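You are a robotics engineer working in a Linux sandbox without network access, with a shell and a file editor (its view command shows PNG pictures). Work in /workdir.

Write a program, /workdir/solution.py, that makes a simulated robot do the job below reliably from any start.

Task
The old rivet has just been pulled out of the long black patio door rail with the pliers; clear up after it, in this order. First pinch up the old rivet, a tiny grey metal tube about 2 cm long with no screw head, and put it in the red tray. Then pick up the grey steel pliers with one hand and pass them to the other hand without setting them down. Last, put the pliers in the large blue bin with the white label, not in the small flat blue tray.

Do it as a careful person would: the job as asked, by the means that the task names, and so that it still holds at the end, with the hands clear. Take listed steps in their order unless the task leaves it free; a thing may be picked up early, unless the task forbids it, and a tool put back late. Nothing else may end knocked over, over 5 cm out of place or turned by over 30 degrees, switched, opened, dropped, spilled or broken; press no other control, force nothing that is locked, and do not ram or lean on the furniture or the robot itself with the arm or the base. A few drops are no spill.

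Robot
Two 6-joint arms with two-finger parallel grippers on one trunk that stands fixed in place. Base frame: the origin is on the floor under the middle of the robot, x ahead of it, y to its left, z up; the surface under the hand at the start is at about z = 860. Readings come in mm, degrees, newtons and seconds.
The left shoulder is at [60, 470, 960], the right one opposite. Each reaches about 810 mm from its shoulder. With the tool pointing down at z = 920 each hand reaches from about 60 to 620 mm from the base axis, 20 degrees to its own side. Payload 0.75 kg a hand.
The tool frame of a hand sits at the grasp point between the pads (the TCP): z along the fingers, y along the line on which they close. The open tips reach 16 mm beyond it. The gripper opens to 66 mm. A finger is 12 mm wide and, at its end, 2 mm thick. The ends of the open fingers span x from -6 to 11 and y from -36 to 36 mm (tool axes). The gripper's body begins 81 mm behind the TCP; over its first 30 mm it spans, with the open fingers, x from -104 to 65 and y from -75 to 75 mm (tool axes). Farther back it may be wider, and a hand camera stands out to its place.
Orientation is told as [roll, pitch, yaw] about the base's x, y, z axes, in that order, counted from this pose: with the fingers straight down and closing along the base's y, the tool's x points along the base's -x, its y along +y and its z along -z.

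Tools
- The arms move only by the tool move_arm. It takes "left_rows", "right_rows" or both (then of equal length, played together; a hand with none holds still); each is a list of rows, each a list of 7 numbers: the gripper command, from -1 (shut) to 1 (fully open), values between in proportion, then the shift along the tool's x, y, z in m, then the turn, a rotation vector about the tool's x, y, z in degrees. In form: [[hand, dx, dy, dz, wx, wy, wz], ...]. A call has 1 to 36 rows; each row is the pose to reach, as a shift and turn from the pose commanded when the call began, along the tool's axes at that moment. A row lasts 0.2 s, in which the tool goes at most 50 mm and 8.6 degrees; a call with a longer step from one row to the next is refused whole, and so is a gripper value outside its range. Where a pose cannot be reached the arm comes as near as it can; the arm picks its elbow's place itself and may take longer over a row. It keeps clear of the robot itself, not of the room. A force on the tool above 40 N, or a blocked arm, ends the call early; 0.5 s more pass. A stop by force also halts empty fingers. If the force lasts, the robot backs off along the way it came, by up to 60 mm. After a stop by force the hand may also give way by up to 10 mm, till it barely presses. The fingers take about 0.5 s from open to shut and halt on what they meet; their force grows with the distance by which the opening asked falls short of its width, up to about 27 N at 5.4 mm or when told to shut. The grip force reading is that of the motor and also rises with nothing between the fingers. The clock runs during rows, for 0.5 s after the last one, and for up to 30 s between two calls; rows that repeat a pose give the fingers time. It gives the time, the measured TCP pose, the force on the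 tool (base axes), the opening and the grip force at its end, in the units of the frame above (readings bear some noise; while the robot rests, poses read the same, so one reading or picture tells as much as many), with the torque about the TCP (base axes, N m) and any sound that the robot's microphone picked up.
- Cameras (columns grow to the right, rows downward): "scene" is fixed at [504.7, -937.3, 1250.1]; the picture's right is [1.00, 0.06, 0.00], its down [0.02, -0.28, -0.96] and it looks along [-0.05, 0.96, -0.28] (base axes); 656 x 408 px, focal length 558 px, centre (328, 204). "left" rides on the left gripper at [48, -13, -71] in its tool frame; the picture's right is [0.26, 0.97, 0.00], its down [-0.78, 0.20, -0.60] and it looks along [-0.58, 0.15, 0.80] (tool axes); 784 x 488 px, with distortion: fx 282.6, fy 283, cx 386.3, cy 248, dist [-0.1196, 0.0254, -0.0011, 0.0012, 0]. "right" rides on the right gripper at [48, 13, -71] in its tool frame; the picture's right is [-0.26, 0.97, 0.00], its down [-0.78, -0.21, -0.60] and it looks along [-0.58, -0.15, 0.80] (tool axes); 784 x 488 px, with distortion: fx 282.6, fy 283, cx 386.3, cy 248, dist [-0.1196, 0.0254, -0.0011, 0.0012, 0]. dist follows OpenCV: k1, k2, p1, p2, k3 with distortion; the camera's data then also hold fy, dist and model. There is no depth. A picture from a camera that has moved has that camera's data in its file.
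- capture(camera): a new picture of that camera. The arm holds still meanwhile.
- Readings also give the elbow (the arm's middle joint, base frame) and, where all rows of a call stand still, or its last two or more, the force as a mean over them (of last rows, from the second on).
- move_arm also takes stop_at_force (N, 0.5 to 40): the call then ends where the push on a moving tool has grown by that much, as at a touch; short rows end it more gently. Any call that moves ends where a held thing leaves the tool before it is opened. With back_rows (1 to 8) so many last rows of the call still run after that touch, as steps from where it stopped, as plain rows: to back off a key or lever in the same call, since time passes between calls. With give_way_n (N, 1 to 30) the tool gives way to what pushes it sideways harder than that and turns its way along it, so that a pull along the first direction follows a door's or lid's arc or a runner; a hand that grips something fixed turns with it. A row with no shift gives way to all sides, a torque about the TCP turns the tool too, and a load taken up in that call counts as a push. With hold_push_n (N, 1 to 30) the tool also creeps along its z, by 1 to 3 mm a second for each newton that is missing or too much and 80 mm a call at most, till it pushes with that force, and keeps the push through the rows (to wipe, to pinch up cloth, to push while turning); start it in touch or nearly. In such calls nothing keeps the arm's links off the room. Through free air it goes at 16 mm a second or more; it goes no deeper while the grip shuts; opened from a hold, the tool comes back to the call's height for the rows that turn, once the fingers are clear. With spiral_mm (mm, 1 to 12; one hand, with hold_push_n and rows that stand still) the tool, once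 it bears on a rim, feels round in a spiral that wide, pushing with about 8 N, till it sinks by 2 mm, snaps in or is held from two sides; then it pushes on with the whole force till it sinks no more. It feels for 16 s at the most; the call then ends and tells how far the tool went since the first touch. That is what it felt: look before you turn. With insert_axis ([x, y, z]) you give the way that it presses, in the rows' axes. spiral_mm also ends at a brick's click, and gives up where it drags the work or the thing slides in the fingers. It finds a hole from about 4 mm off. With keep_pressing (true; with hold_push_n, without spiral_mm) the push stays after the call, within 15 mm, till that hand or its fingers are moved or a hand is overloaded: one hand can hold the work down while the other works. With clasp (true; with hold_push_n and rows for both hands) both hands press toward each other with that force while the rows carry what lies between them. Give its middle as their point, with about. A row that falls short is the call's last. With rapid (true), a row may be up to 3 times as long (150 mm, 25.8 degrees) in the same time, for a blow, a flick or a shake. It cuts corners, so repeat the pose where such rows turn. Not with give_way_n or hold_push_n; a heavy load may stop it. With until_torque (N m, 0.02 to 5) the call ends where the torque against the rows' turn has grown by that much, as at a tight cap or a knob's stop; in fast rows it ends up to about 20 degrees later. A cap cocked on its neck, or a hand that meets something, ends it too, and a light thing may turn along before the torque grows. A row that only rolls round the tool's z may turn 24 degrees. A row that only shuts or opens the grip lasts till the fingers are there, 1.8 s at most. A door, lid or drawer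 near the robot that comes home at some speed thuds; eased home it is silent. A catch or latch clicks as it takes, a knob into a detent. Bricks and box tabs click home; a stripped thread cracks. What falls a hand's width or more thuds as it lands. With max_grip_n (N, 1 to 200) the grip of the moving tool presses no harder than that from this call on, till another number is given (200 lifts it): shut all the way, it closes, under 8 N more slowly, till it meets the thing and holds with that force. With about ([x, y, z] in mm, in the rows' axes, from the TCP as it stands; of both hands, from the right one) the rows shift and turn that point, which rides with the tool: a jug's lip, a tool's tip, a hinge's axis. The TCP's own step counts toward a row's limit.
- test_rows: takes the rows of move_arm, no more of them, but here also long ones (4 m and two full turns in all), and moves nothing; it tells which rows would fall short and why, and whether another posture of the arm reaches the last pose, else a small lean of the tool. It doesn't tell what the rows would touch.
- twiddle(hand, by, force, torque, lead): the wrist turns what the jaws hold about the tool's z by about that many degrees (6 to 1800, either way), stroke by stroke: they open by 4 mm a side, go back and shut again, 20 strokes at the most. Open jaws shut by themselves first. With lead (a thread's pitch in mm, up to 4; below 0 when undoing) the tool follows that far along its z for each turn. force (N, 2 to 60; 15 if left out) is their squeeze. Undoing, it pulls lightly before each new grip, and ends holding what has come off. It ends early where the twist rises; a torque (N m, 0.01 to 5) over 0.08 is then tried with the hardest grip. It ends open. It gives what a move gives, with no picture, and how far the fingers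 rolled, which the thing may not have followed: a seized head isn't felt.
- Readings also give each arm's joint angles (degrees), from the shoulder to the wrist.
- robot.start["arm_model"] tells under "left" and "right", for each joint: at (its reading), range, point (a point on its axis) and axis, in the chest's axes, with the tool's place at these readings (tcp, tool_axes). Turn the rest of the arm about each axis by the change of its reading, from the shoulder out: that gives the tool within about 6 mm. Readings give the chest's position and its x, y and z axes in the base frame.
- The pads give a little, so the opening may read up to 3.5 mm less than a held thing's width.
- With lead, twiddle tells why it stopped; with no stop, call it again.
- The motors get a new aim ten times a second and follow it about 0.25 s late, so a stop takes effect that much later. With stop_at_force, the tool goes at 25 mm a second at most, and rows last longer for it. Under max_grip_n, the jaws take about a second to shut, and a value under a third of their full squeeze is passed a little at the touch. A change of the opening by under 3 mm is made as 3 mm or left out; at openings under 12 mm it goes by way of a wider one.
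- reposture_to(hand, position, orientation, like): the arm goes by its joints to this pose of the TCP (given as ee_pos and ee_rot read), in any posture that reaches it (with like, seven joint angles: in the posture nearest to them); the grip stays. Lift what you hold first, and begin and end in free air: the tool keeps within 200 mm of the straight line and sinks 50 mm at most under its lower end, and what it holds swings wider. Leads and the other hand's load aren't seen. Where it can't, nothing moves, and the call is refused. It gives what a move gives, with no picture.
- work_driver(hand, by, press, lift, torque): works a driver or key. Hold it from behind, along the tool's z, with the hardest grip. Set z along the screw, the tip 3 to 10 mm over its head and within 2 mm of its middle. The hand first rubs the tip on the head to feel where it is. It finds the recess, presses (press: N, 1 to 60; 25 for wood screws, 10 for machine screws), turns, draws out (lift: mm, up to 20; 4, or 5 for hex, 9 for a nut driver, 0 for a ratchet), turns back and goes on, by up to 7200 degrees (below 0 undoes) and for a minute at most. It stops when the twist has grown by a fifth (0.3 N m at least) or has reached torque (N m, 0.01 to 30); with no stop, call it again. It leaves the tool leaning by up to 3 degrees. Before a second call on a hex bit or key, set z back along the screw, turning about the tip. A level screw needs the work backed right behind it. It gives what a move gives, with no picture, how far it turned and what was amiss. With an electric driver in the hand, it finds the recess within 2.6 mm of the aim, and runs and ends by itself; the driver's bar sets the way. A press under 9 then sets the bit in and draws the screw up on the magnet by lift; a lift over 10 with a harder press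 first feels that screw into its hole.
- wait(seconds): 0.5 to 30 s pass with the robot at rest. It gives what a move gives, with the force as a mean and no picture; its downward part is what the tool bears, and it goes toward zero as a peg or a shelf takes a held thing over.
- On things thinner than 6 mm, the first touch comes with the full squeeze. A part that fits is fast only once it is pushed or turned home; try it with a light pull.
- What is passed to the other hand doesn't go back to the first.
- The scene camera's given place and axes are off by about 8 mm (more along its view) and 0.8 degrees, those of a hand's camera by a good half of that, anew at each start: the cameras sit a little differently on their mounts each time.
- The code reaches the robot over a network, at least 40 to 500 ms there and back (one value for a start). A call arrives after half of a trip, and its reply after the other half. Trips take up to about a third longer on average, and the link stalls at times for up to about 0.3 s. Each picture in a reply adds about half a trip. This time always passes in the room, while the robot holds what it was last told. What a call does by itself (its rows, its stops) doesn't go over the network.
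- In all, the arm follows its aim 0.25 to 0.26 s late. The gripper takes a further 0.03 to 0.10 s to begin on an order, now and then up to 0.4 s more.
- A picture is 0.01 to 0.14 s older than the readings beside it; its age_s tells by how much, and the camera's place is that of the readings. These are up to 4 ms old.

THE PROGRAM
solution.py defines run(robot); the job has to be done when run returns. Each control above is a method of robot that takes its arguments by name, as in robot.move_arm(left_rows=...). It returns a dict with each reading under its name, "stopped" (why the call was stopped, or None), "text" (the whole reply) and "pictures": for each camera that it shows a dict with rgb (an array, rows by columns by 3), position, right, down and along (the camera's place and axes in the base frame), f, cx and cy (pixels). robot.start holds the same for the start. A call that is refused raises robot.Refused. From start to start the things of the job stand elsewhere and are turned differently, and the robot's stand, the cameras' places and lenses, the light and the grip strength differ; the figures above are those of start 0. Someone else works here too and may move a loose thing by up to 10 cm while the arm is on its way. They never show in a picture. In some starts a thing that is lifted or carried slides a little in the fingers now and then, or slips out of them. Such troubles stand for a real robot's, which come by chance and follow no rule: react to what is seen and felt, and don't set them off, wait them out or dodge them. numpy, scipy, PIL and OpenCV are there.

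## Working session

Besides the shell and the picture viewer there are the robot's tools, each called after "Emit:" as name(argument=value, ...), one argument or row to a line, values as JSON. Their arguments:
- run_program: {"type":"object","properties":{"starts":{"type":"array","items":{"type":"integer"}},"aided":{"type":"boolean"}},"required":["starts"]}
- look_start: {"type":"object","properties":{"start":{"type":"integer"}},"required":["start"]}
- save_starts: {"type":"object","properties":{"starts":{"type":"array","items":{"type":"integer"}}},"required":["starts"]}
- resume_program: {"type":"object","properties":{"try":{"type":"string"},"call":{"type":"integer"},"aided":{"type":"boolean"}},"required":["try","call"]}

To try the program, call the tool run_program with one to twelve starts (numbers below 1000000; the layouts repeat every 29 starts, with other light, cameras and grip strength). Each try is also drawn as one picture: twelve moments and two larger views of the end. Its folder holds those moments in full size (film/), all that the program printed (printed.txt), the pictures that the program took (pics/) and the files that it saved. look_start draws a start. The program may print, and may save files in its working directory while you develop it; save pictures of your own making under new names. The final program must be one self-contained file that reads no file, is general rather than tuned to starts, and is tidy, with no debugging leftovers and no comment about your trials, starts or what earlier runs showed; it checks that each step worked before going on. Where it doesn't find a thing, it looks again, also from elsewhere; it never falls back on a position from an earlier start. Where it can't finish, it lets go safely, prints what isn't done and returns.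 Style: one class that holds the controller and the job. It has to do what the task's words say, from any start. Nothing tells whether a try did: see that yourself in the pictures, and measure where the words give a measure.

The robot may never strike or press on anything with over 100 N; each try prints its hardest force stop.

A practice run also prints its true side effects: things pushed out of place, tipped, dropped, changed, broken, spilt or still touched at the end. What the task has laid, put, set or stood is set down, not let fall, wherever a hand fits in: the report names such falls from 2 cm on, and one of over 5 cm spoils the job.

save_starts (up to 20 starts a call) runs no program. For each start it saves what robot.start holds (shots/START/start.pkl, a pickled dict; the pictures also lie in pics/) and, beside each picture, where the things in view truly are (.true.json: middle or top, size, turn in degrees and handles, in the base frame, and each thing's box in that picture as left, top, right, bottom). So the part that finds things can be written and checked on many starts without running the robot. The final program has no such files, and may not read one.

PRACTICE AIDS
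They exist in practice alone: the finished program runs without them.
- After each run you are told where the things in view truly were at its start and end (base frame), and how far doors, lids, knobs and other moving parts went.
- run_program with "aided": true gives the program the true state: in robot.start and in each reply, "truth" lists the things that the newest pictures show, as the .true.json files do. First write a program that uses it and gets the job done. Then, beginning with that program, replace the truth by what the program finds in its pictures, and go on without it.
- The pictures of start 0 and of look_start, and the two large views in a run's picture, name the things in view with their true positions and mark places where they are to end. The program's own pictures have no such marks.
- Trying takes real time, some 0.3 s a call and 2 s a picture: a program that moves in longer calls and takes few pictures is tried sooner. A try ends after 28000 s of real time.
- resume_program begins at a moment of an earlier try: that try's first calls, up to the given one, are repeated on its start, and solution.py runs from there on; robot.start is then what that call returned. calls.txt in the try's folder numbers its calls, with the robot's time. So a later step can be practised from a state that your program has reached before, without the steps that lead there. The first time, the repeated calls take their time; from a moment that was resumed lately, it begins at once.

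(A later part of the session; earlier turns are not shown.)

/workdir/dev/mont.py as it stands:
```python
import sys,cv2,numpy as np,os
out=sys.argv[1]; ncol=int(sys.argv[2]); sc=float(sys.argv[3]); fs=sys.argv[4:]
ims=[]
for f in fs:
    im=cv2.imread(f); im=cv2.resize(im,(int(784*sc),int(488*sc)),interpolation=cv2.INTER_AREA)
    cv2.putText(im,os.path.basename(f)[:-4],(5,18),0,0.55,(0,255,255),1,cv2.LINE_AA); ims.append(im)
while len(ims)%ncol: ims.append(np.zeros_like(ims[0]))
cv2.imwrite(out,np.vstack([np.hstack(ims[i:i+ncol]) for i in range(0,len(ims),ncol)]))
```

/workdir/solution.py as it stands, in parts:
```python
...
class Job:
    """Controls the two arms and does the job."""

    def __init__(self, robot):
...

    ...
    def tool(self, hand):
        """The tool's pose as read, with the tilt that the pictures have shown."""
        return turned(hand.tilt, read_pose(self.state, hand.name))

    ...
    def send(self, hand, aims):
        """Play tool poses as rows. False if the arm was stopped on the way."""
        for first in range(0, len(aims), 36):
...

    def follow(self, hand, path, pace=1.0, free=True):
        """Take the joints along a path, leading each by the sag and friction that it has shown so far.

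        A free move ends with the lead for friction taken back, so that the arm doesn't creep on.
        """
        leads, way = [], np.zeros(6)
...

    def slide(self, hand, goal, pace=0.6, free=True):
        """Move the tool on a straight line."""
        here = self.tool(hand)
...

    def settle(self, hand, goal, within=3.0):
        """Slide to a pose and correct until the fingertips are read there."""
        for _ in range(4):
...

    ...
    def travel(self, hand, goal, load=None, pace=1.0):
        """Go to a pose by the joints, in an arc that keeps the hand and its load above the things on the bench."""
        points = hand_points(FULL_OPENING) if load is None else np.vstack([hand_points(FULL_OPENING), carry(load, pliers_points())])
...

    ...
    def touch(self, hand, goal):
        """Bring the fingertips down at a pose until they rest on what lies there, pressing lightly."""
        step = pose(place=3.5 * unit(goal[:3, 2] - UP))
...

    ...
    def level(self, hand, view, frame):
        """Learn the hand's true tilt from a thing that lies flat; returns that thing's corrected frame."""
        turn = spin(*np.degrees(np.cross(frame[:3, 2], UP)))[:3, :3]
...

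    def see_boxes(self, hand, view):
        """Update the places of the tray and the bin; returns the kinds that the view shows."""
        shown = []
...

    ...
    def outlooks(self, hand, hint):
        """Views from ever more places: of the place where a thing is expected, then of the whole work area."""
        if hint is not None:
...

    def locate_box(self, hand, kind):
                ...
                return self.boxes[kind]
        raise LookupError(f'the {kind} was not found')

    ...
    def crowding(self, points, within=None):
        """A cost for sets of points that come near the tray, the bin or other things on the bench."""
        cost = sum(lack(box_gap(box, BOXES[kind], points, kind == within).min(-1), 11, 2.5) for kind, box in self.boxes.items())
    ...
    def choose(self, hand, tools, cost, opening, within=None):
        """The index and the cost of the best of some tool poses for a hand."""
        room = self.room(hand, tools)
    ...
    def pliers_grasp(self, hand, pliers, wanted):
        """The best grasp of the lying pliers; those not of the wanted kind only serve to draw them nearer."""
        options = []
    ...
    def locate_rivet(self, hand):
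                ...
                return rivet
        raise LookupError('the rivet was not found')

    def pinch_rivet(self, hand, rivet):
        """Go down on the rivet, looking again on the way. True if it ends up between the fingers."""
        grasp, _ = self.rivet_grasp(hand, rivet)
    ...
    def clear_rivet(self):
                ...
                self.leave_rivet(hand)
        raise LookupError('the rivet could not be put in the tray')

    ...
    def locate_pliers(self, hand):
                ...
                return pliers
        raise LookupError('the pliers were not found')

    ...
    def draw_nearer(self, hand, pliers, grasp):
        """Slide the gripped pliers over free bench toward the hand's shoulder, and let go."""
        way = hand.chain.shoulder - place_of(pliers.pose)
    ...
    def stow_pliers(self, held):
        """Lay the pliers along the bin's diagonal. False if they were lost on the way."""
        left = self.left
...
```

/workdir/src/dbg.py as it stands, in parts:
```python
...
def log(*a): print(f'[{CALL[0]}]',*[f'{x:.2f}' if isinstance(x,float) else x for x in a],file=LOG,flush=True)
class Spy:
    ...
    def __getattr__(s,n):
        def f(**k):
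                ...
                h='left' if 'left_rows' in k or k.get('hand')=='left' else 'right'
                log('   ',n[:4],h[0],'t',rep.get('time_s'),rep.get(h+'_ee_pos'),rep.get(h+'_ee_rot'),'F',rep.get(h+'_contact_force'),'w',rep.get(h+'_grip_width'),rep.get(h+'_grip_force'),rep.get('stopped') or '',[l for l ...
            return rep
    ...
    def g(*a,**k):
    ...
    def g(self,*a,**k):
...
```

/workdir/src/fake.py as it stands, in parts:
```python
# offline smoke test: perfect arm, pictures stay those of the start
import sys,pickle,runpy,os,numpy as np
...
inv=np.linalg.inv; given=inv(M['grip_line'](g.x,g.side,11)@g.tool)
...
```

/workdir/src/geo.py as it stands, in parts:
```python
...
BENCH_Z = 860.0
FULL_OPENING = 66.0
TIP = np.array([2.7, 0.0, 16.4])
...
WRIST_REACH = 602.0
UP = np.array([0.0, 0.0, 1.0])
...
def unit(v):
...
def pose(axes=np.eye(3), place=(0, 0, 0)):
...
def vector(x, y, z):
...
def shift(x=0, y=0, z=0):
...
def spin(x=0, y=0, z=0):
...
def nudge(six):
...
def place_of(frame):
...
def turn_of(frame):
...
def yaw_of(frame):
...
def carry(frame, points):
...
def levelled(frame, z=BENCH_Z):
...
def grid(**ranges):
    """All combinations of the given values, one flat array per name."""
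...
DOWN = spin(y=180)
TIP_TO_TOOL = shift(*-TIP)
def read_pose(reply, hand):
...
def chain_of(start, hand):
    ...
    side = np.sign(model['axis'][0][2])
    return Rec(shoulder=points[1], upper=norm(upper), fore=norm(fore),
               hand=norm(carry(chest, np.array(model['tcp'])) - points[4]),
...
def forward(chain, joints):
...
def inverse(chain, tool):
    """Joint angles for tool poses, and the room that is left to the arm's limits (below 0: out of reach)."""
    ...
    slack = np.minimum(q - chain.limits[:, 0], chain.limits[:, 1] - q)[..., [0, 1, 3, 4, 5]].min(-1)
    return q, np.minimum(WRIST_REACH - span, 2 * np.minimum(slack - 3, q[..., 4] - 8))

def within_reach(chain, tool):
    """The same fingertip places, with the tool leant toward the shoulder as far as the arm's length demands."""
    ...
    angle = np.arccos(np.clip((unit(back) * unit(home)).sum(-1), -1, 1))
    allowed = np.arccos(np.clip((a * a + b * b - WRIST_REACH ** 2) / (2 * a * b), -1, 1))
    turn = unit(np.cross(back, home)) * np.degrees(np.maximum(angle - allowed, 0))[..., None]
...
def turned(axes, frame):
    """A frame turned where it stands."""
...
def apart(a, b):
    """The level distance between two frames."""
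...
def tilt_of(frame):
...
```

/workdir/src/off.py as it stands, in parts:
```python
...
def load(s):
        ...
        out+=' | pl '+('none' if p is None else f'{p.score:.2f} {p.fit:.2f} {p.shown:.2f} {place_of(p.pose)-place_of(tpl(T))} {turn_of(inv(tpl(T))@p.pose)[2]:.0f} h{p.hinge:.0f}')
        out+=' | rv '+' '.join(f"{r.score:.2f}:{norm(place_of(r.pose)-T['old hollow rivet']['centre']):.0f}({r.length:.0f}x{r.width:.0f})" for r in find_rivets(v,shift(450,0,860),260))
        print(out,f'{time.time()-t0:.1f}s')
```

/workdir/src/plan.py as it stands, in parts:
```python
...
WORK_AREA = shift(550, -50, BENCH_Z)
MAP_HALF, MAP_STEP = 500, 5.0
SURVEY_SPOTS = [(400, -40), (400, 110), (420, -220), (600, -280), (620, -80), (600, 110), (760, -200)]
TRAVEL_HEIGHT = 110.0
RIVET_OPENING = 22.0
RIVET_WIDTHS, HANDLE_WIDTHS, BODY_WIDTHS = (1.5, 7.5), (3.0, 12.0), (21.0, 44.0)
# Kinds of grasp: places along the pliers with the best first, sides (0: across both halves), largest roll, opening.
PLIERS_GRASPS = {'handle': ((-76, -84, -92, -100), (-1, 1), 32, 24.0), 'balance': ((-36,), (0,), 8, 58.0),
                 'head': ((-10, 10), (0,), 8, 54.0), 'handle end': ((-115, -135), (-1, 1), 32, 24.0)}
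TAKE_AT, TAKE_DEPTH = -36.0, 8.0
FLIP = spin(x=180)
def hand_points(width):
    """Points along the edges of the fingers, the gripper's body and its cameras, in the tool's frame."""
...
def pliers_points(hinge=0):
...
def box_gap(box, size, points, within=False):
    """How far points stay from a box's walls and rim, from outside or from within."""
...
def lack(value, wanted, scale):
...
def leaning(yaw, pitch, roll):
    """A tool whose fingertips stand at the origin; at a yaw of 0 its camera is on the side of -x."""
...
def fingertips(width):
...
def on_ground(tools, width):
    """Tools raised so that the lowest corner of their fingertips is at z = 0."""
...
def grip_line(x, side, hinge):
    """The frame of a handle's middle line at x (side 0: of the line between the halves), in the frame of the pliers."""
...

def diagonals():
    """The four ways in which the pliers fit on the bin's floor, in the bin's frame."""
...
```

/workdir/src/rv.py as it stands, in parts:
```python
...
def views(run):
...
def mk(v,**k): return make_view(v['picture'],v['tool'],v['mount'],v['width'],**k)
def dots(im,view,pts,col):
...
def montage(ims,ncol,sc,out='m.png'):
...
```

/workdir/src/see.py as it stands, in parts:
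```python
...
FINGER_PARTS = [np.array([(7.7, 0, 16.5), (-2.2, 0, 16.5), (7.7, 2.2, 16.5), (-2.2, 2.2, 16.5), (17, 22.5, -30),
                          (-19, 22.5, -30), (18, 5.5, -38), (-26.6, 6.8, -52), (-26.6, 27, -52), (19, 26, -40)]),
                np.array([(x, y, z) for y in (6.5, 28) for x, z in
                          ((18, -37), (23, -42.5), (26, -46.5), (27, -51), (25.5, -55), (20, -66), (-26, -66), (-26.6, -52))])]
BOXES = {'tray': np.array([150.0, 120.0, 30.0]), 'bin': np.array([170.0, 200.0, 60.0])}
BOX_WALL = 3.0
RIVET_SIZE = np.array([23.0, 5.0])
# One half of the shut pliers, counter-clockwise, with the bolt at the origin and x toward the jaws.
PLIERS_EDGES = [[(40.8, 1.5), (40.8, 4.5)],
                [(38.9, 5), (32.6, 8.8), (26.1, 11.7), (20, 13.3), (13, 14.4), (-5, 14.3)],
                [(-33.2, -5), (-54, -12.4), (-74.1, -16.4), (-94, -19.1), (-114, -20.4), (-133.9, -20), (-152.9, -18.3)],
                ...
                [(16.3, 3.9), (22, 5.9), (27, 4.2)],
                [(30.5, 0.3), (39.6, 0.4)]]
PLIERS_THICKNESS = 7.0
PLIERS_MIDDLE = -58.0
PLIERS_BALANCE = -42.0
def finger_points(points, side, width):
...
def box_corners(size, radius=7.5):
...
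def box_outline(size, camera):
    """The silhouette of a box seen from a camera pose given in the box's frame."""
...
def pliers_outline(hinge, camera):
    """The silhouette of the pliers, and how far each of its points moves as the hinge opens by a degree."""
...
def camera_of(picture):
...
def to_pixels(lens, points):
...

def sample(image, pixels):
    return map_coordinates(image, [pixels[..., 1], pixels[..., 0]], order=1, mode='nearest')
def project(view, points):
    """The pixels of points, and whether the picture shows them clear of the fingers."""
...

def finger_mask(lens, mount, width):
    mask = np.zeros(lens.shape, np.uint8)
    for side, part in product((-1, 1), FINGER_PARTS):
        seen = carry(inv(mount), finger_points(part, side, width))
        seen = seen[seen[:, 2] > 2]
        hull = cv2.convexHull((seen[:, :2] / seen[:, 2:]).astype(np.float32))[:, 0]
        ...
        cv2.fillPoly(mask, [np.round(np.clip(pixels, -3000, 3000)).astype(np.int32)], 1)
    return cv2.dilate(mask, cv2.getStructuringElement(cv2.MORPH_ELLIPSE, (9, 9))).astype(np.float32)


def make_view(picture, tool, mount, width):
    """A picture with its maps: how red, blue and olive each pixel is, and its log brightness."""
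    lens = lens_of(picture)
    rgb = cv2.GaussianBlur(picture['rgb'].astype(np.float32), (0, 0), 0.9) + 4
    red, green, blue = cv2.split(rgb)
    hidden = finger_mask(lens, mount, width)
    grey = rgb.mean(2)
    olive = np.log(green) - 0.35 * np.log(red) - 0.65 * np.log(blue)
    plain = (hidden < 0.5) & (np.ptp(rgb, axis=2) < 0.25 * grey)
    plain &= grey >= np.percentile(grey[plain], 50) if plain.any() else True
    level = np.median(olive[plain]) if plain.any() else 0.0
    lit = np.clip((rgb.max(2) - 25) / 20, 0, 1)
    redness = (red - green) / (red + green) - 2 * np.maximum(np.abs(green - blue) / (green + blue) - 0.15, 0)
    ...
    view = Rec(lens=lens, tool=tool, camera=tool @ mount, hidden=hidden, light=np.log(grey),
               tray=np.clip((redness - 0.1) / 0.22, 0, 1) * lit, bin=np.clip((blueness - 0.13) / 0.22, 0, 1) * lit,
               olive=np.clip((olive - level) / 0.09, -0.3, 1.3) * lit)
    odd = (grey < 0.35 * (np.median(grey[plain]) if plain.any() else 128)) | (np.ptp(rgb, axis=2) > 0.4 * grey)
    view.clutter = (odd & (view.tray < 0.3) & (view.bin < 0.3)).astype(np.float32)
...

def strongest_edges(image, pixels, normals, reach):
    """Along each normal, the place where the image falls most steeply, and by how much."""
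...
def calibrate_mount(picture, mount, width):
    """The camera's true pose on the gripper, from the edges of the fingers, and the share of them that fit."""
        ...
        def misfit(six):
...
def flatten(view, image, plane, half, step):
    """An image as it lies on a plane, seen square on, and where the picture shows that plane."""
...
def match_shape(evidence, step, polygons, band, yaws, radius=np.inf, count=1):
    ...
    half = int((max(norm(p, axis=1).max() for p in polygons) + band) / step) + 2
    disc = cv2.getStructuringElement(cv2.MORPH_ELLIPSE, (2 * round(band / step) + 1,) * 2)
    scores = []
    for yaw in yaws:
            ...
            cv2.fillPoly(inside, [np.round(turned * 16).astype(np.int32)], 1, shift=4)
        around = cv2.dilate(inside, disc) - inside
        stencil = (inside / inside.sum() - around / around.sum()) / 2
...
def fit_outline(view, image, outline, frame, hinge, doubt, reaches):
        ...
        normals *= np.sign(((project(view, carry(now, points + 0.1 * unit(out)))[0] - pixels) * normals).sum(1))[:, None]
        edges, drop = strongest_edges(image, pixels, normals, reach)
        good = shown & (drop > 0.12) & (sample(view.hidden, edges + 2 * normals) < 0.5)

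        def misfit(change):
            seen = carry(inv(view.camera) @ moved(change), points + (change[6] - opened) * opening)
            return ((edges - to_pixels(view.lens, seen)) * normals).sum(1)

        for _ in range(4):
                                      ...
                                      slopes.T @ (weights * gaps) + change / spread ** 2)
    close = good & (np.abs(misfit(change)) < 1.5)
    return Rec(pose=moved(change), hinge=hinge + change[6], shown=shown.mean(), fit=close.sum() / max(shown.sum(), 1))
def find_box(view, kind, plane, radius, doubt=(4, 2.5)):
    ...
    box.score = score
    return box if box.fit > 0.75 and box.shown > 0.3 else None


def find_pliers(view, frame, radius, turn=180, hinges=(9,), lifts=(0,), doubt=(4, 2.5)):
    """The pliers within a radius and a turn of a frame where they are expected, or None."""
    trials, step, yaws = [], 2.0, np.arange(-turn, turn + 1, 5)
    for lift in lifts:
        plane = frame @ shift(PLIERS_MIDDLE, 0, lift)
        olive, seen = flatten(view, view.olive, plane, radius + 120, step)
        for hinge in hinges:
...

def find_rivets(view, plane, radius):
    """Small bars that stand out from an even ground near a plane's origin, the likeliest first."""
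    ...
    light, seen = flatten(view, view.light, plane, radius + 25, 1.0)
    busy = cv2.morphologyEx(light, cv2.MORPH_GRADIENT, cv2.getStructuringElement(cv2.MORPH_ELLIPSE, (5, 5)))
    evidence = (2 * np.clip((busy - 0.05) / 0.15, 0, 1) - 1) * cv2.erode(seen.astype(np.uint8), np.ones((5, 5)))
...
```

```bash
cd /workdir/src; cp see.py see_old.py; python3 - <<'EOF'
s=open('see.py').read()
s=s.replace("""PLIERS_EDGES = [[(40.8, 1.5), (40.8, 4.5)],
                [(38.9, 5), (32.6, 8.8), (26.1, 11.7), (20, 13.3), (13, 14.4), (-5, 14.3)],""","""PLIERS_EDGES = [[(41.5, 0.5), (41.8, 3)],
                [(41.5, 3.2), (36.2, 7), (29.5, 10.2), (22, 12.6), (13, 13.9), (-5, 13.9)],""")
s=s.replace("[(30.5, 0.3), (39.6, 0.4)]]","[(31, 0.3), (40.5, 0.3)]]").replace("PLIERS_THICKNESS = 7.0","PLIERS_THICKNESS = 8.0")
s=s.replace("""    rgb = cv2.GaussianBlur(picture['rgb'].astype(np.float32), (0, 0), 0.9) + 4
    red, green, blue = cv2.split(rgb)
    hidden = finger_mask(lens, mount, width)
    grey = rgb.mean(2)
    olive = np.log(green) - 0.35 * np.log(red) - 0.65 * np.log(blue)
    plain = (hidden < 0.5) & (np.ptp(rgb, axis=2) < 0.25 * grey)
    plain &= grey >= np.percentile(grey[plain], 50) if plain.any() else True
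    level = np.median(olive[plain]) if plain.any() else 0.0
""","""    rgb = cv2.GaussianBlur(picture['rgb'].astype(np.float32), (0, 0), 0.9) + 4
    hidden, grey = cover(lens, mount, width, load), rgb.mean(2)
    plain = (hidden < 0.5) & (np.ptp(rgb, axis=2) < 0.25 * grey)
    white = np.median(rgb[plain & (grey >= np.median(grey[plain]))], 0) if plain.any() else np.full(3, 128, np.float32)
    rgb *= white.mean() / white
    red, green, blue = cv2.split(rgb)
    olive = np.log(green) - 0.35 * np.log(red) - 0.65 * np.log(blue)
""")
s=s.replace("def make_view(picture, tool, mount, width):","def make_view(picture, tool, mount, width, load=None):")
s=s.replace("""tray=np.clip((redness - 0.1) / 0.22, 0, 1) * lit, bin=np.clip((blueness - 0.13) / 0.22, 0, 1) * lit,
               olive=np.clip((olive - level) / 0.09, -0.3, 1.3) * lit)
    odd = (grey < 0.35 * (np.median(grey[plain]) if plain.any() else 128)) |""","""tray=np.clip((redness - 0.09) / 0.18, 0, 1) * lit, bin=np.clip((blueness - 0.1) / 0.14, 0, 1) * lit,
               olive=np.clip(olive / 0.09, -0.3, 1.3) * lit)
    odd = (grey < 0.35 * white.mean()) |""")
s=s.replace("""def finger_mask(lens, mount, width):
    mask = np.zeros(lens.shape, np.uint8)
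    for side, part in product((-1, 1), FINGER_PARTS):
        seen = carry(inv(mount), finger_points(part, side, width))
""","""def cover(lens, mount, width, load):
    \"\"\"The part of a picture that the fingers hide, and the pliers if they are held at the pose load.\"\"\"
    parts = [finger_points(part, side, width) for side, part in product((-1, 1), FINGER_PARTS)]
    if load is not None:
        parts += [carry(load, np.array(list(product(*block)))) for block in PLIERS_BLOCKS]
    mask = np.zeros(lens.shape, np.uint8)
    for part in parts:
        seen = carry(inv(mount), part)
""")
s=s.replace("PLIERS_MIDDLE =","PLIERS_BLOCKS = [((20, 44), (-11, 11), (-10, 10)), ((-30, 25), (-16, 16), (-10, 10)), ((-160, -30), (-24, 24), (-8, 8))]\nPLIERS_MIDDLE =")
s=s.replace("""        good = shown & (drop > 0.12) & (sample(view.hidden, edges + 2 * normals) < 0.5)
""","""        good = shown & (drop > 0.12) & (sample(view.hidden, edges + 2 * normals) < 0.5)
        slack = np.hypot(1, 0.4 * view.lens.focal[0] / norm(points - place_of(inv(now) @ view.camera), axis=1))
""")
s=s.replace("return ((edges - to_pixels(view.lens, seen)) * normals).sum(1)\n","return ((edges - to_pixels(view.lens, seen)) * normals).sum(1) / slack\n")
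s=s.replace("edges, drop = strongest_edges(image, pixels, normals, reach)\n        good","edges, drop = strongest_edges(image, pixels, normals, reach)\n        good")
s=s.replace("np.abs(misfit(change)) < 1.5)","np.abs(misfit(change)) < 1.3)")
open('see.py','w').write(s)
EOF
cat > t9.py <<'EOF'
from rv import *
V={v['name']:v for v in views('008_start0')}
P65=shift(428.7,-42.4,1137.8)@pose(Rotation.from_euler('xyz',[-88.4,-84.6,-3.7],degrees=True).as_matrix())
T=P65@nudge([6.2,1.8,4.2,.8,-1.2,.6])@shift(0.5)
ims=[]
for n,r,l,d in (('060_left',40,(-12,0,12),(8,10)),('065_left',14,(0,),(4,4)),('068_left',14,(0,),(4,4))):
  w=mk(V[n])
  for k in range(3):
    rng=np.random.default_rng(k); g=T@nudge(rng.normal(size=6)*([8,8,8,4,4,4] if r==40 else [3,3,3,2,2,2]))
    p=find_pliers(w,g,r,15,(0,11,22),l,d)
    print(n,None if p is None else (place_of(inv(T)@p.pose),turn_of(inv(T)@p.pose),round(p.hinge,1),round(p.fit,2),round(p.shown,2),round(p.score,2)))
  im=np.ascontiguousarray((255*(V[n]['picture']['rgb'][...,::-1]/255)**0.6).astype(np.uint8)); g=cv2.cvtColor((w.olive*150+50).clip(0,255).astype(np.uint8),cv2.COLOR_GRAY2BGR)
  for i in (im,g):
      dots(i,w,carry(T,pliers_outline(0,inv(T)@w.camera)[0]),(0,0,255))
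  ims+=[g[0:330,260:560]]
montage(ims,3,1.7)
held=inv(shift(TAKE_AT+12,0,-TAKE_DEPTH)@leaning(180,-36.0,0))
for n,v in V.items():
    w=mk(v,load=held if n[:3] in('078','081','084','088','090') else None); o=n
    for k in BOXES:
        b=find_box(w,k,WORK_AREA,400); o+=f' | {k} '+('none' if b is None else f'{place_of(b.pose)} {yaw_of(b.pose)%180:.0f} t{tilt_of(b.pose):.1f} f{b.fit:.2f} sh{b.shown:.2f} sc{b.score:.2f}')
    print(o)
EOF
python3 t9.py
```

```text
060_left (array([-5. , -0.6, -6.9]), array([ 0.3,  1. , -0.3]), np.float64(1.0), np.float64(0.72), np.float64(0.91), 0.44)
060_left (array([-7.1, -0.8, -8.2]), array([-1. ,  1. , -0.6]), np.float64(1.6), np.float64(0.74), np.float64(0.91), 0.33)
060_left (array([-6.1, -0.4, -9.7]), array([-1.2,  1.8, -0.3]), np.float64(1.3), np.float64(0.77), np.float64(0.91), 0.45)
065_left (array([-0.7, -0.9, -2.2]), array([-1. ,  1.2, -0.4]), np.float64(0.2), np.float64(0.66), np.float64(1.0), 0.43)
065_left (array([-0.7, -0.9, -2.2]), array([-1.3,  1.2, -0.4]), np.float64(0.2), np.float64(0.64), np.float64(1.0), 0.42)
065_left (array([-2. , -1.5, -3.4]), array([-2.2,  1.6, -0.7]), np.float64(0.2), np.float64(0.6), np.float64(1.0), 0.39)
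068_left None
068_left None
068_left None
000_left | tray [ 411.8 -246.4  852.8] 92 t2.1 f0.91 sh0.81 sc0.75 | bin [502.7 -18.  850.9] 149 t2.2 f0.98 sh0.65 sc0.54
000_right | tray [ 447.1 -231.8  861.7] 96 t1.2 f0.98 sh1.00 sc0.94 | bin none
004_right | tray [ 443.9 -227.   856.6] 96 t2.5 f0.96 sh0.79 sc0.74 | bin none
008_right | tray none | bin none
010_right | tray none | bin none
020_right | tray [ 433.1 -235.2  857. ] 97 t0.9 f0.99 sh0.64 sc0.66 | bin none
023_right | tray [ 430.  -233.2  857.4] 97 t1.1 f1.00 sh0.47 sc0.46 | bin none
031_right | tray [ 432.2 -228.9  856. ] 97 t2.3 f0.93 sh0.79 sc0.79 | bin none
033_right | tray none | bin none
037_right | tray [ 425.7 -239.7  847.7] 96 t2.5 f0.81 sh0.97 sc0.70 | bin none
042_right | tray none | bin none
060_left | tray none | bin [570.3 -56.  866.1] 148 t1.7 f0.86 sh0.66 sc0.61
065_left | tray none | bin [569.4 -54.2 865.8] 148 t2.2 f0.98 sh0.58 sc0.48
068_left | tray none | bin [568.3 -53.  865.9] 148 t2.3 f0.99 sh0.53 sc0.42
078_left | tray none | bin [564.4 -46.2 862.4] 148 t2.7 f0.99 sh0.37 sc0.40
081_left | tray none | bin [564.3 -47.7 862.3] 148 t2.8 f0.89 sh0.50 sc0.42
084_left | tray none | bin [563.4 -47.4 862.6] 148 t2.6 f0.81 sh0.54 sc0.38
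088_left | tray none | bin [559.5 -45.4 863.2] 148 t2.7 f0.95 sh0.52 sc0.34
090_left | tray none | bin none
095_left | tray [ 422.3 -241.2  855.8] 92 t0.9 f0.88 sh0.38 sc0.29 | bin [557.4 -48.7 861.2] 148 t1.0 f0.96 sh0.70 sc0.53
100_right | tray [ 443.1 -229.3  858.7] 96 t0.6 f0.97 sh0.71 sc0.71 | bin none
103_left | tray none | bin [551.  -54.7 860.6] 148 t0.7 f0.92 sh1.00 sc0.86
107_right | tray [ 438.5 -230.1  858.2] 98 t0.5 f0.92 sh0.86 sc0.79 | bin [557.  -32.3 861.9] 152 t1.7 f0.76 sh0.71 sc0.46
109_right | tray [ 435.6 -239.2  853. ] 96 t2.5 f1.00 sh0.40 sc0.30 | bin none
112_right | tray none | bin [555.2 -35.5 860.2] 151 t1.2 f0.83 sh0.61 sc0.44
```

View /workdir/src/m.png

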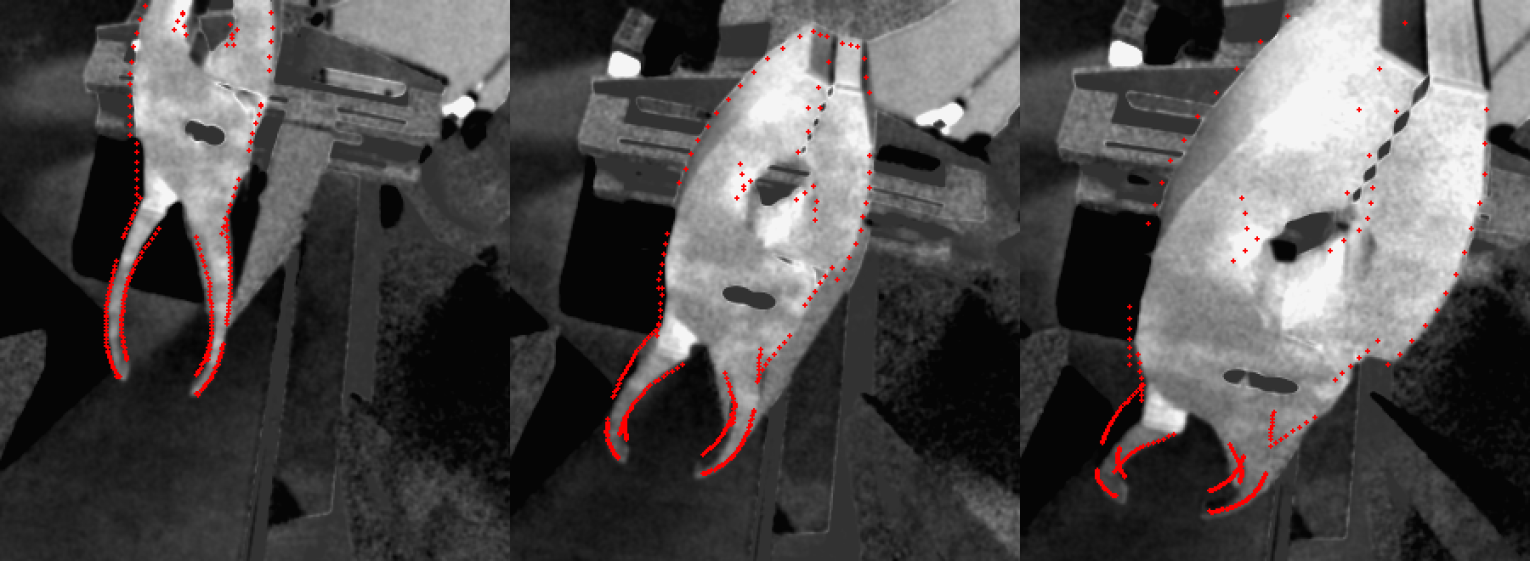

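```bash
cd /workdir/src; cat > t2.py <<'EOF'
from rv import *
V=views('008_start0'); ims=[]
last=[None]; _f=see.fit_outline
def f(*a): last[0]=_f(*a); return last[0]
see.fit_outline=f
for v in V:
    if v['name'] not in ('004_right','031_right','107_right'): continue
    w=mk(v); last[0]=None; b=find_box(w,'bin',WORK_AREA,400); r=last[0]
    print(v['name'],b is not None, None if r is None else (place_of(r.pose),yaw_of(r.pose),r.fit,r.shown))
    im=np.ascontiguousarray(v['picture']['rgb'][...,::-1]); g=cv2.cvtColor((w.bin*200+w.hidden*50).clip(0,255).astype(np.uint8),cv2.COLOR_GRAY2BGR)
    pts=carry(r.pose,box_outline(BOXES['bin'],inv(r.pose)@w.camera)[0]); px=project(w,pts)[0]; c=px.mean(0).astype(int)
    for i in (im,g):
        j=cv2.resize(np.pad(i,((150,150),(150,150),(0,0)))[c[1]+20:c[1]+280,c[0]+20:c[0]+280],None,fx=2,fy=2,interpolation=cv2.INTER_CUBIC)
        for p in px: cv2.circle(j,tuple(np.round((p-c+130+.25)*2).astype(int)),1,(0,0,255),-1)
        ims.append(j)
montage(ims[::2]+ims[1::2],3,1)
EOF
python3 t2.py
```

```text
004_right False (array([520.2,   4.3, 865.7]), np.float64(152.65139698978984), np.float64(0.7107843137254902), np.float64(0.7132867132867133))
031_right False (array([542.1, -32.1, 865.2]), np.float64(152.88543693568508), np.float64(0.7065868263473054), np.float64(0.583916083916084))
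107_right True (array([557. , -32.3, 861.9]), np.float64(151.92486216025654), np.float64(0.7647058823529411), np.float64(0.7132867132867133))
```

View /workdir/src/m.png

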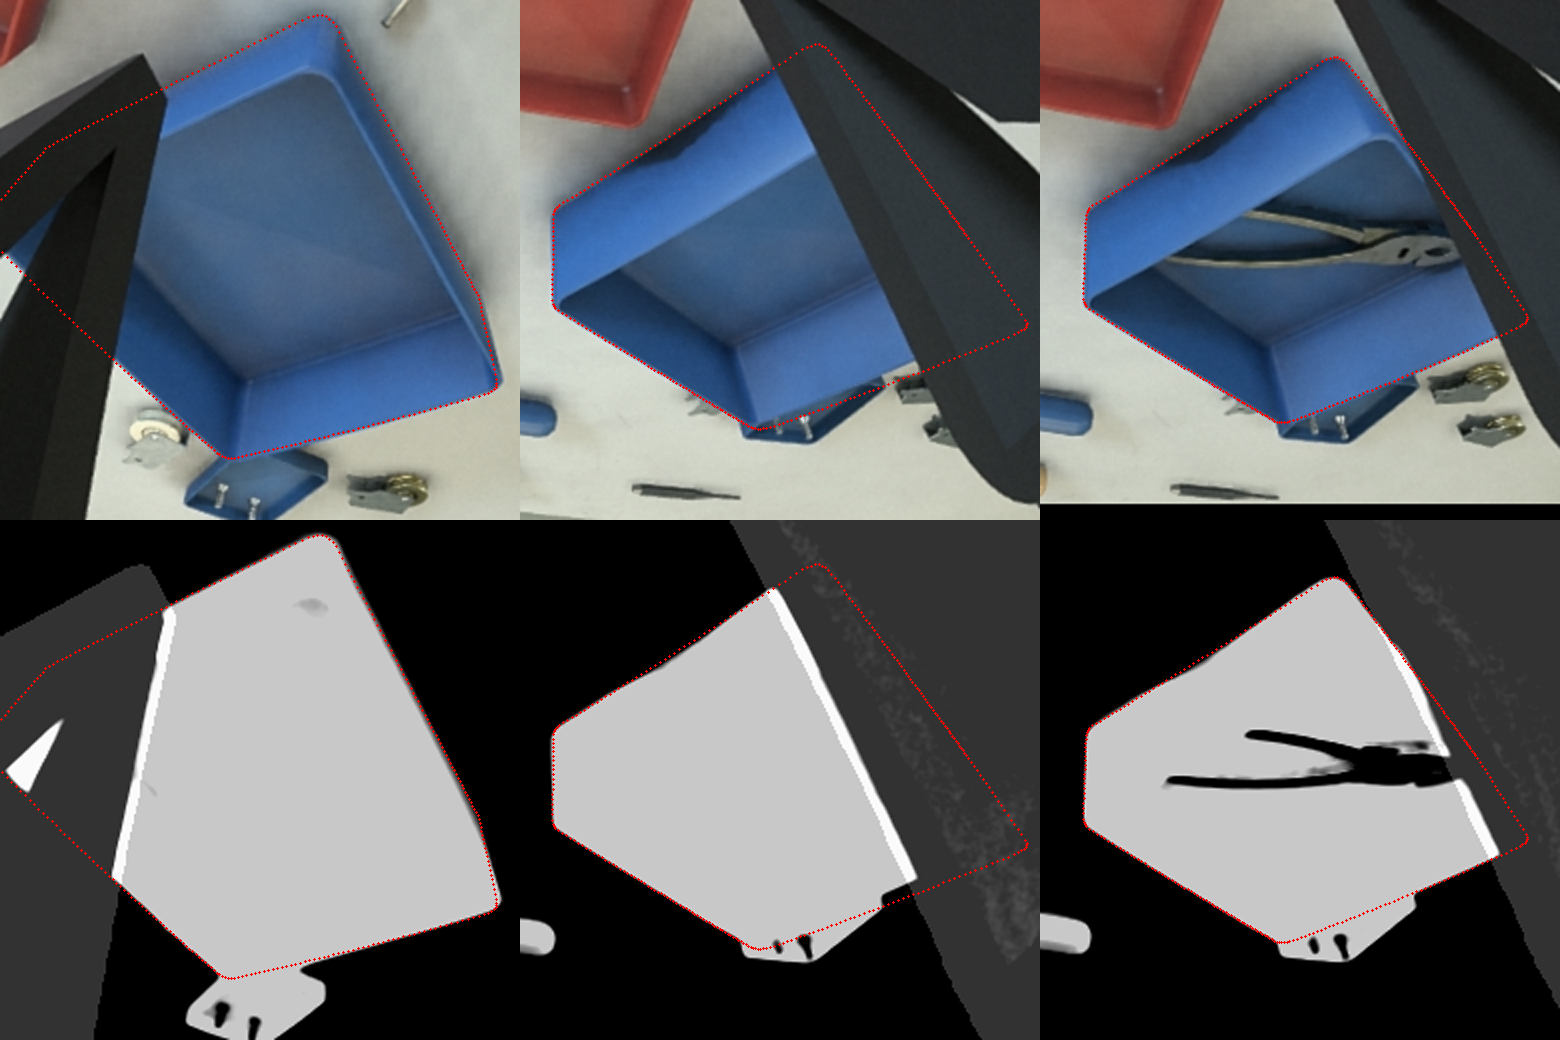

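```bash
cd /workdir/src; python3 - <<'EOF'
from off import *
from collections import defaultdict
D=defaultdict(list)
for s in range(29):
    st,T=load(s)
    for n,t in T.items():
        if 'size' in t and 'centre' in t: D[n].append(np.r_[t['centre'],t['size'],norm(np.subtract(t['centre'],T['old hollow rivet']['centre'])[:2]) if 'old hollow rivet' in T else 999])
for n,v in D.items():
    v=np.array(v); print(f'{n[:32]:32s}',len(v),v[:,:3].min(0),v[:,:3].max(0),v[0,3:6],'dmin',v[:,6].min().round())
EOF
python3 ../dev/mont.py m.png 2 1.0 ../shots/7/pics/000_scene.png ../shots/17/pics/000_scene.png ../shots/19/pics/000_scene.png ../shots/8/pics/000_scene.png
```

```text
old hollow rivet                 27 [370. -80. 862.] [420. 120. 862.] [ 5.  5. 23.] dmin 0.0
red scrap tray                   29 [ 367. -328.  875.] [544. -73. 875.] [150. 120.  30.] dmin 116.0
slip-joint pliers                29 [ 579. -377.  866.] [727. -92. 866.] [198.  40.  12.] dmin 258.0
blue roller bin                  29 [492. -41. 890.] [607. 204. 890.] [170. 200.  60.] dmin 139.0
old slotted screw                28 [379. 104. 898.] [429. 304. 898.] [12. 12. 16.] dmin 184.0
worn door roller                 28 [369. 142. 896.] [419. 342. 896.] [56. 29. 13.] dmin 222.0
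cordless driver                  29 [ 399. -470.  885.] [ 449. -270.  885.] [100.  50. 153.] dmin 391.0
deck board offcut                29 [388. 284. 872.] [438. 484. 872.] [150. 165.  24.] dmin 364.0
orange-latched battery           28 [ 483. -476.  885.] [ 533. -276.  885.] [54. 50. 52.] dmin 412.0
patio door rail                  2 [379. 520. 898.] [379. 520. 898.] [841.  58.  27.] dmin 600.0
```

View /workdir/src/m.png

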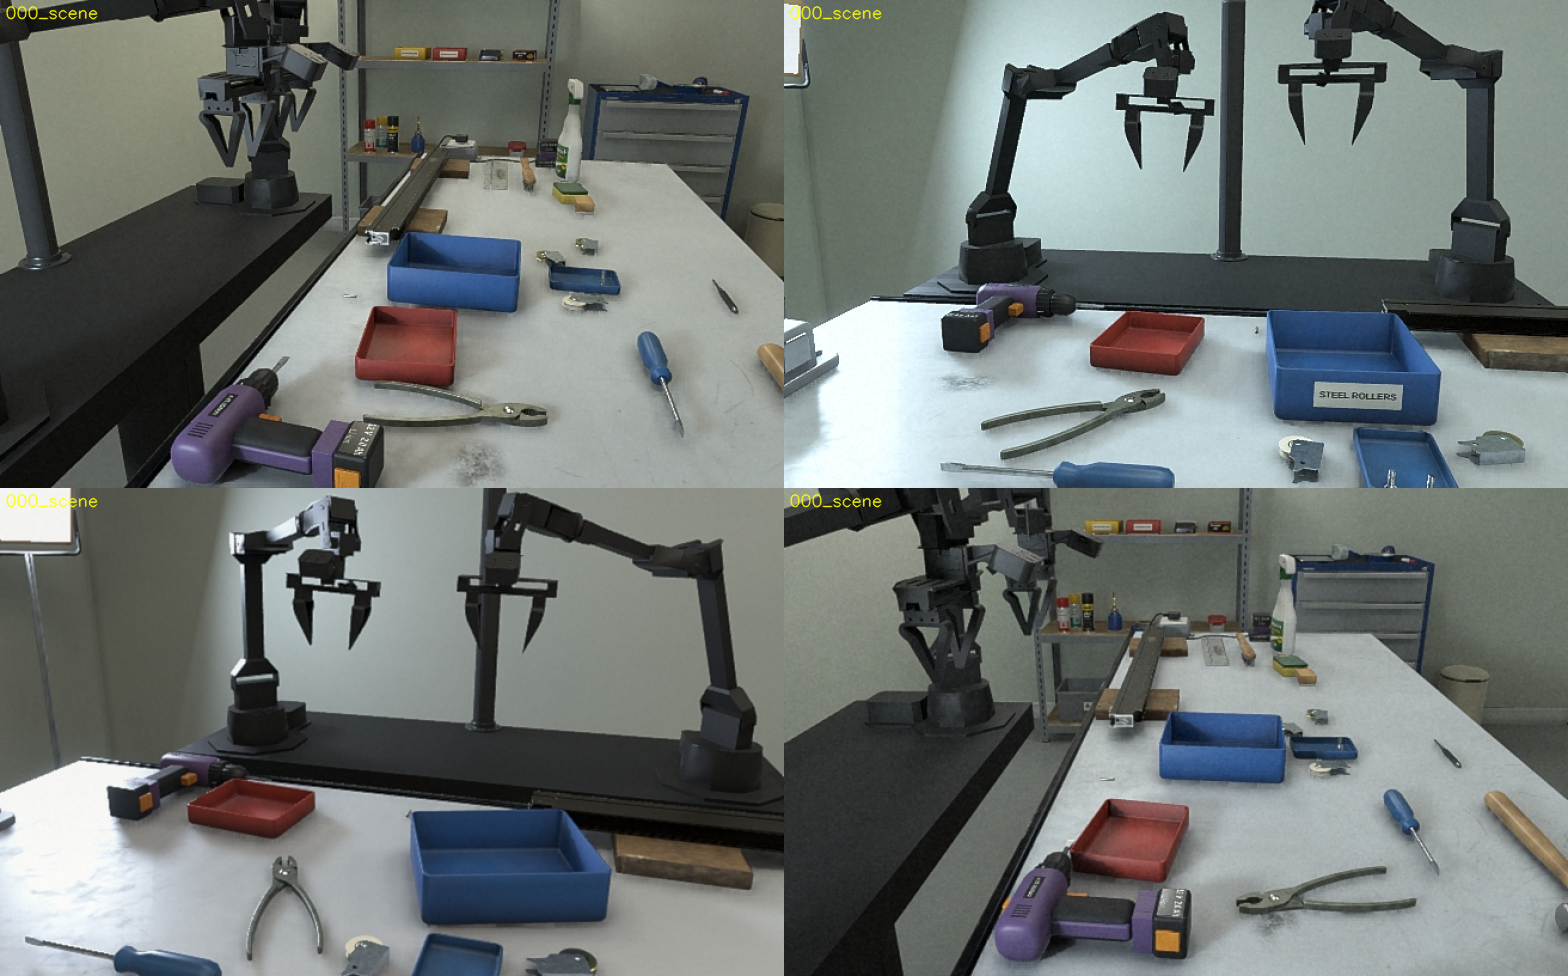

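```bash
cd /workdir/src; python3 - <<'EOF'
s=open('see.py').read()
s=s.replace("""def cover(lens, mount, width, load):
    \"\"\"The part of a picture that the fingers hide, and the pliers if they are held at the pose load.\"\"\"
    parts = [finger_points(part, side, width) for side, part in product((-1, 1), FINGER_PARTS)]
    if load is not None:
        parts += [carry(load, np.array(list(product(*block)))) for block in PLIERS_BLOCKS]
    mask = np.zeros(lens.shape, np.uint8)
    for part in parts:
        seen = carry(inv(mount), part)
""","""def cover(lens, camera, parts):
    \"\"\"The pixels that convex parts take up in a camera's picture.\"\"\"
    mask = np.zeros(lens.shape, np.uint8)
    for part in parts:
        seen = carry(inv(camera), part)
""")
s=s.replace("""    return cv2.dilate(mask, cv2.getStructuringElement(cv2.MORPH_ELLIPSE, (9, 9))).astype(np.float32)
""","""    return mask.astype(np.float32)
""")
s=s.replace("def make_view(picture, tool, mount, width, load=None):","def make_view(picture, tool, mount, width, held=()):")
s=s.replace("""    hidden, grey = cover(lens, mount, width, load), rgb.mean(2)
""","""    fingers = [finger_points(part, side, width) for side, part in product((-1, 1), FINGER_PARTS)]
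    hidden, grey = cv2.dilate(cover(lens, mount, [*fingers, *held]), disc(4)), rgb.mean(2)
""")
s=s.replace("""def sample(image, pixels):""","""def disc(radius):
    return cv2.getStructuringElement(cv2.MORPH_ELLIPSE, (2 * radius + 1,) * 2)


def sample(image, pixels):""")
s=s.replace("""    disc = cv2.getStructuringElement(cv2.MORPH_ELLIPSE, (2 * round(band / step) + 1,) * 2)
""","").replace("cv2.dilate(inside, disc)","cv2.dilate(inside, disc(round(band / step)))").replace("cv2.getStructuringElement(cv2.MORPH_ELLIPSE, (5, 5))","disc(2)")
s=s.replace("""def strongest_edges(""","""def peer_into(view, box, size):
    \"\"\"A view cut down to what shows through the opening of a box.\"\"\"
    rim = box_corners(size - [2 * BOX_WALL, 2 * BOX_WALL, 0])[12:]
    return Rec(**{**vars(view), 'hidden': np.maximum(view.hidden, 1 - cover(view.lens, view.camera, [carry(box, rim)]))})


def strongest_edges(""")
s=s.replace("""PLIERS_BLOCKS = [((20, 44), (-11, 11), (-10, 10)), ((-30, 25), (-16, 16), (-10, 10)), ((-160, -30), (-24, 24), (-8, 8))]
""","""PLIERS_BLOCKS = [np.array(list(product(x, (-y, y), (-9, 9)))) for x, y in (((20, 44), 11), ((-30, 25), 16), ((-160, -30), 24))]
""")
s=s.replace("return box if box.fit > 0.75 and box.shown > 0.3 else None","return box if box.fit > 0.6 and box.fit * box.shown > 0.28 else None")
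s=s.replace('''def find_pliers(view, frame, radius, turn=180, hinges=(9,), lifts=(0,), doubt=(4, 2.5)):
    """The pliers within a radius and a turn of a frame where they are expected, or None."""
    trials, step, yaws = [], 2.0, np.arange(-turn, turn + 1, 5)
    for lift in lifts:
        plane = frame @ shift(PLIERS_MIDDLE, 0, lift)
''','''def find_pliers(view, frames, radius, turn=180, hinges=(2, 11), doubt=(4, 2.5)):
    """The pliers within a radius and a turn of one of the frames where they are expected, or None."""
    trials, step, yaws = [], 2.0, np.arange(-turn, turn + 1, 5)
    for frame in frames:
        plane = frame @ shift(PLIERS_MIDDLE)
''')
s=s.replace('''def find_rivets(view, plane, radius):''','''def speck_in_tray(view, tray):
    """Whether something that is not red shows on the tray's floor."""
    size = BOXES['tray']
    red, seen = flatten(peer_into(view, tray, size), view.tray, tray @ shift(z=BOX_WALL + RIVET_SIZE[1] / 2), 80, 1.0)
    y, x = np.abs(np.indices(red.shape) - len(red) // 2)
    floor = (x < size[0] / 2) & (y < size[1] / 2) & (cv2.erode(seen.astype(np.uint8), disc(2)) > 0)
    return (floor & (red < 0.5)).sum() > 0.25 * RIVET_SIZE.prod()


def find_rivets(view, plane, radius):''')
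open('see.py','w').write(s)

s=open('geo.py').read()
s=s.replace("return Rec(shoulder=points[1], upper=norm(upper), fore=norm(fore),","return Rec(shoulder=points[1], upper=norm(upper), fore=norm(fore), reach=WRIST_REACH,")
s=s.replace("np.minimum(WRIST_REACH - span,","np.minimum(chain.reach - span,").replace("b * b - WRIST_REACH ** 2","b * b - chain.reach ** 2")
open('geo.py','w').write(s)

s=open('plan.py').read()
s=s.replace("TAKE_AT, TAKE_DEPTH = -36.0, 8.0","TAKE_AT, TAKE_DEPTH = -31.0, 9.0")
s=s.replace("RIVET_WIDTHS, HANDLE_WIDTHS, BODY_WIDTHS = (1.5, 7.5), (3.0, 12.0), (21.0, 44.0)","RIVET_WIDTHS, HANDLE_WIDTHS, BODY_WIDTHS = (1.5, 7.5), (3.0, 12.0), (20.0, 44.0)\nEMPTY_WIDTH = 1.2")
s=s.replace("""def diagonals():""","""def body_holds(yaw, pitch):
    \"\"\"Poses of the pliers in the frame of a tool whose fingers lie across both halves.\"\"\"
    return inv(shift(TAKE_AT) @ leaning(yaw, pitch, 0) @ shift(z=TAKE_DEPTH))


def diagonals():""")
open('plan.py','w').write(s.rstrip()+'\n\n\n')
EOF
cat > ctl.py <<'EOF'
from plan import *
class Job:
    """Controls the two arms and does the job."""

    def __init__(self, robot):
        self.robot, self.state = robot, robot.start
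        self.left, self.right = self.new_hand('left'), self.new_hand('right')
        self.boxes = {}
        self.clutter = np.zeros((2 * int(MAP_HALF // MAP_STEP) + 1,) * 2, bool)
        self.rivet_at = self.pliers_at = self.receiver = None
        self.fumbled = False
        self.left_to_do = ['put the rivet in the red tray', 'pass the pliers to the other hand', 'put the pliers in the blue bin']

    # Controller

    def new_hand(self, name):
        start = self.robot.start
        tool, chain = read_pose(start, name), chain_of(start, name)
        nominal = inv(tool) @ camera_of(start['pictures'][name])
        return Rec(name=name, chain=chain, side=np.sign(chain.shoulder[1]), aim=tool, opening=FULL_OPENING, load=None,
                   nominal=nominal, mount=nominal, mount_fit=0.0, tilt=np.eye(3),
                   home=shift(270, 0.75 * chain.shoulder[1], BENCH_Z + 260) @ DOWN,
                   sag=np.array([0, -1.2, -0.25, 0, -0.1, 0]), friction=np.array([0.19, 0.85, 0.32, 0.23, 0.22, 0.2]))

    def other(self, hand):
        return self.left if hand is self.right else self.right

    def tool(self, hand):
        """The tool's pose as read, with the tilt that the pictures have shown."""
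        return turned(hand.tilt, read_pose(self.state, hand.name))

    def tip(self, hand):
        return carry(self.tool(hand), TIP)

    def joints(self, hand):
        return inverse(hand.chain, read_pose(self.state, hand.name))[0]

    def joints_for(self, hand, tools):
        return inverse(hand.chain, within_reach(hand.chain, turned(hand.tilt.T, tools)))[0]

    def room(self, hand, tools):
        return inverse(hand.chain, turned(hand.tilt.T, tools))[1]

    def width(self, hand):
        return self.state[hand.name + '_grip_width']

    def load_parts(self, hand):
        return [carry(hand.load.pose, part) for part in hand.load.parts] if hand.load else []

    def send(self, hand, aims, **options):
        """Play tool poses as rows. False if the arm was stopped on the way."""
        for first in range(0, len(aims), 36):
            part = np.array(aims[first:first + 36])
            steps = inv(hand.aim) @ part
            grip = np.full(len(part), 2 * hand.opening / FULL_OPENING - 1)
            rows = np.column_stack([grip, place_of(steps) / 1000, turn_of(steps)])
            self.state = self.robot.move_arm(**{hand.name + '_rows': rows.tolist()}, **options)
            hand.aim = read_pose(self.state, hand.name) if self.state['stopped'] else part[-1]
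            if self.state['stopped']:
                return False
        return True

    def follow(self, hand, path, pace=1.0, free=True):
        """Take the joints along a path, leading each by the sag and friction that it has shown so far.

        A free move ends with the lead for friction taken back, so that the arm doesn't creep on.
        """
        leads, way = [], np.zeros(6)
        for step in np.diff(path, axis=0):
            way = np.clip(way + step / 0.12, -1, 1)
            leads.append(hand.sag + hand.friction * way)
        course = np.vstack([inverse(hand.chain, hand.aim)[0], path[1:] + leads])
        poses = forward(hand.chain, course)
        steps = inv(poses[:-1]) @ poses[1:]
        effort = np.max([norm(place_of(steps), axis=1) / 30, norm(turn_of(steps), axis=1) / 5.5,
                         np.abs(np.diff(course, axis=0)).max(1) / 6], 0)
        effort = np.r_[0, np.cumsum(effort + 1e-6)] / pace
        count = int(effort[-1]) + 3
        speed = np.minimum(np.minimum(np.arange(count), np.arange(count)[::-1]) + 1, 3)
        marks = np.cumsum(speed) / speed.sum() * effort[-1]
        rows = np.column_stack([np.interp(marks, effort, column) for column in course.T])
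        ending = [rows[-1], rows[-1], path[-1] + hand.sag] if free else [rows[-1]]
        arrived = self.send(hand, forward(hand.chain, np.vstack([rows, *ending])))
        if arrived and free:
            miss = np.clip(path[-1] - self.joints(hand), -1.5, 1.5)
            hand.sag += 0.4 * miss
            hand.friction = np.clip(hand.friction + 0.25 * miss * way, 0.05, 1.6)
        return arrived

    def slide(self, hand, goal, pace=0.6, free=True):
        """Move the tool on a straight line."""
        here = self.tool(hand)
        part, step = np.linspace(0, 1, 25)[:, None], inv(here) @ goal
        path = self.joints_for(hand, here @ shift(*(part * place_of(step)).T) @ spin(*(part * turn_of(step)).T))
        return self.follow(hand, path, pace, free)

    def settle(self, hand, goal, within=3.0):
        """Slide to a pose and correct until the fingertips are read there."""
        for _ in range(4):
            if not self.slide(hand, goal):
                return False
            if norm(self.tip(hand) - carry(goal, TIP)) < within:
                break
        return True

    def rise(self, hand, height=TRAVEL_HEIGHT):
        """Take the fingertips up to a height over the bench, along their own axis as far as that is steep."""
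        missing, tool = BENCH_Z + height - self.tip(hand)[2], self.tool(hand)
        if missing > 15:
            way = UP if hand.load else unit(UP - tool[:3, 2])
            self.slide(hand, pose(place=way * missing / way[2]) @ tool, 0.5 if hand.load else 0.8)

    def travel(self, hand, goal):
        """Go to a pose by the joints, in an arc that keeps the hand and its load above the things on the bench."""
        self.rise(hand)
        points = np.vstack([hand_points(FULL_OPENING), *self.load_parts(hand)])
        path = np.linspace(self.joints(hand), self.joints_for(hand, goal), 40)
        arc = np.sin(np.linspace(0, np.pi, 40))[:, None] * [0, -2, 0, 0, 0, 0]
        for _ in range(15):
            lowest = carry(forward(hand.chain, path), points)[..., 2].min(1)
            if lowest.min() > min(lowest[0], lowest[-1], BENCH_Z + TRAVEL_HEIGHT) - 3:
                break
            path = path + arc
        return self.follow(hand, path, 0.6 if hand.load else 1.0)

    def set_out(self, hand, goal, opening=FULL_OPENING):
        """Travel with the other arm out of the way; empty fingers take an opening once they are clear of the bench."""
        self.park(self.other(hand))
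        self.rise(hand)
        hand.opening = 0 if self.holds(hand) else opening
        return self.travel(hand, goal)

    def park(self, hand):
        for _ in range(3):
            if norm(place_of(self.tool(hand)) - place_of(hand.home)) > 40:
                self.rise(hand)
                hand.opening = 0 if self.holds(hand) else FULL_OPENING
                self.travel(hand, hand.home)

    def touch(self, hand, goal):
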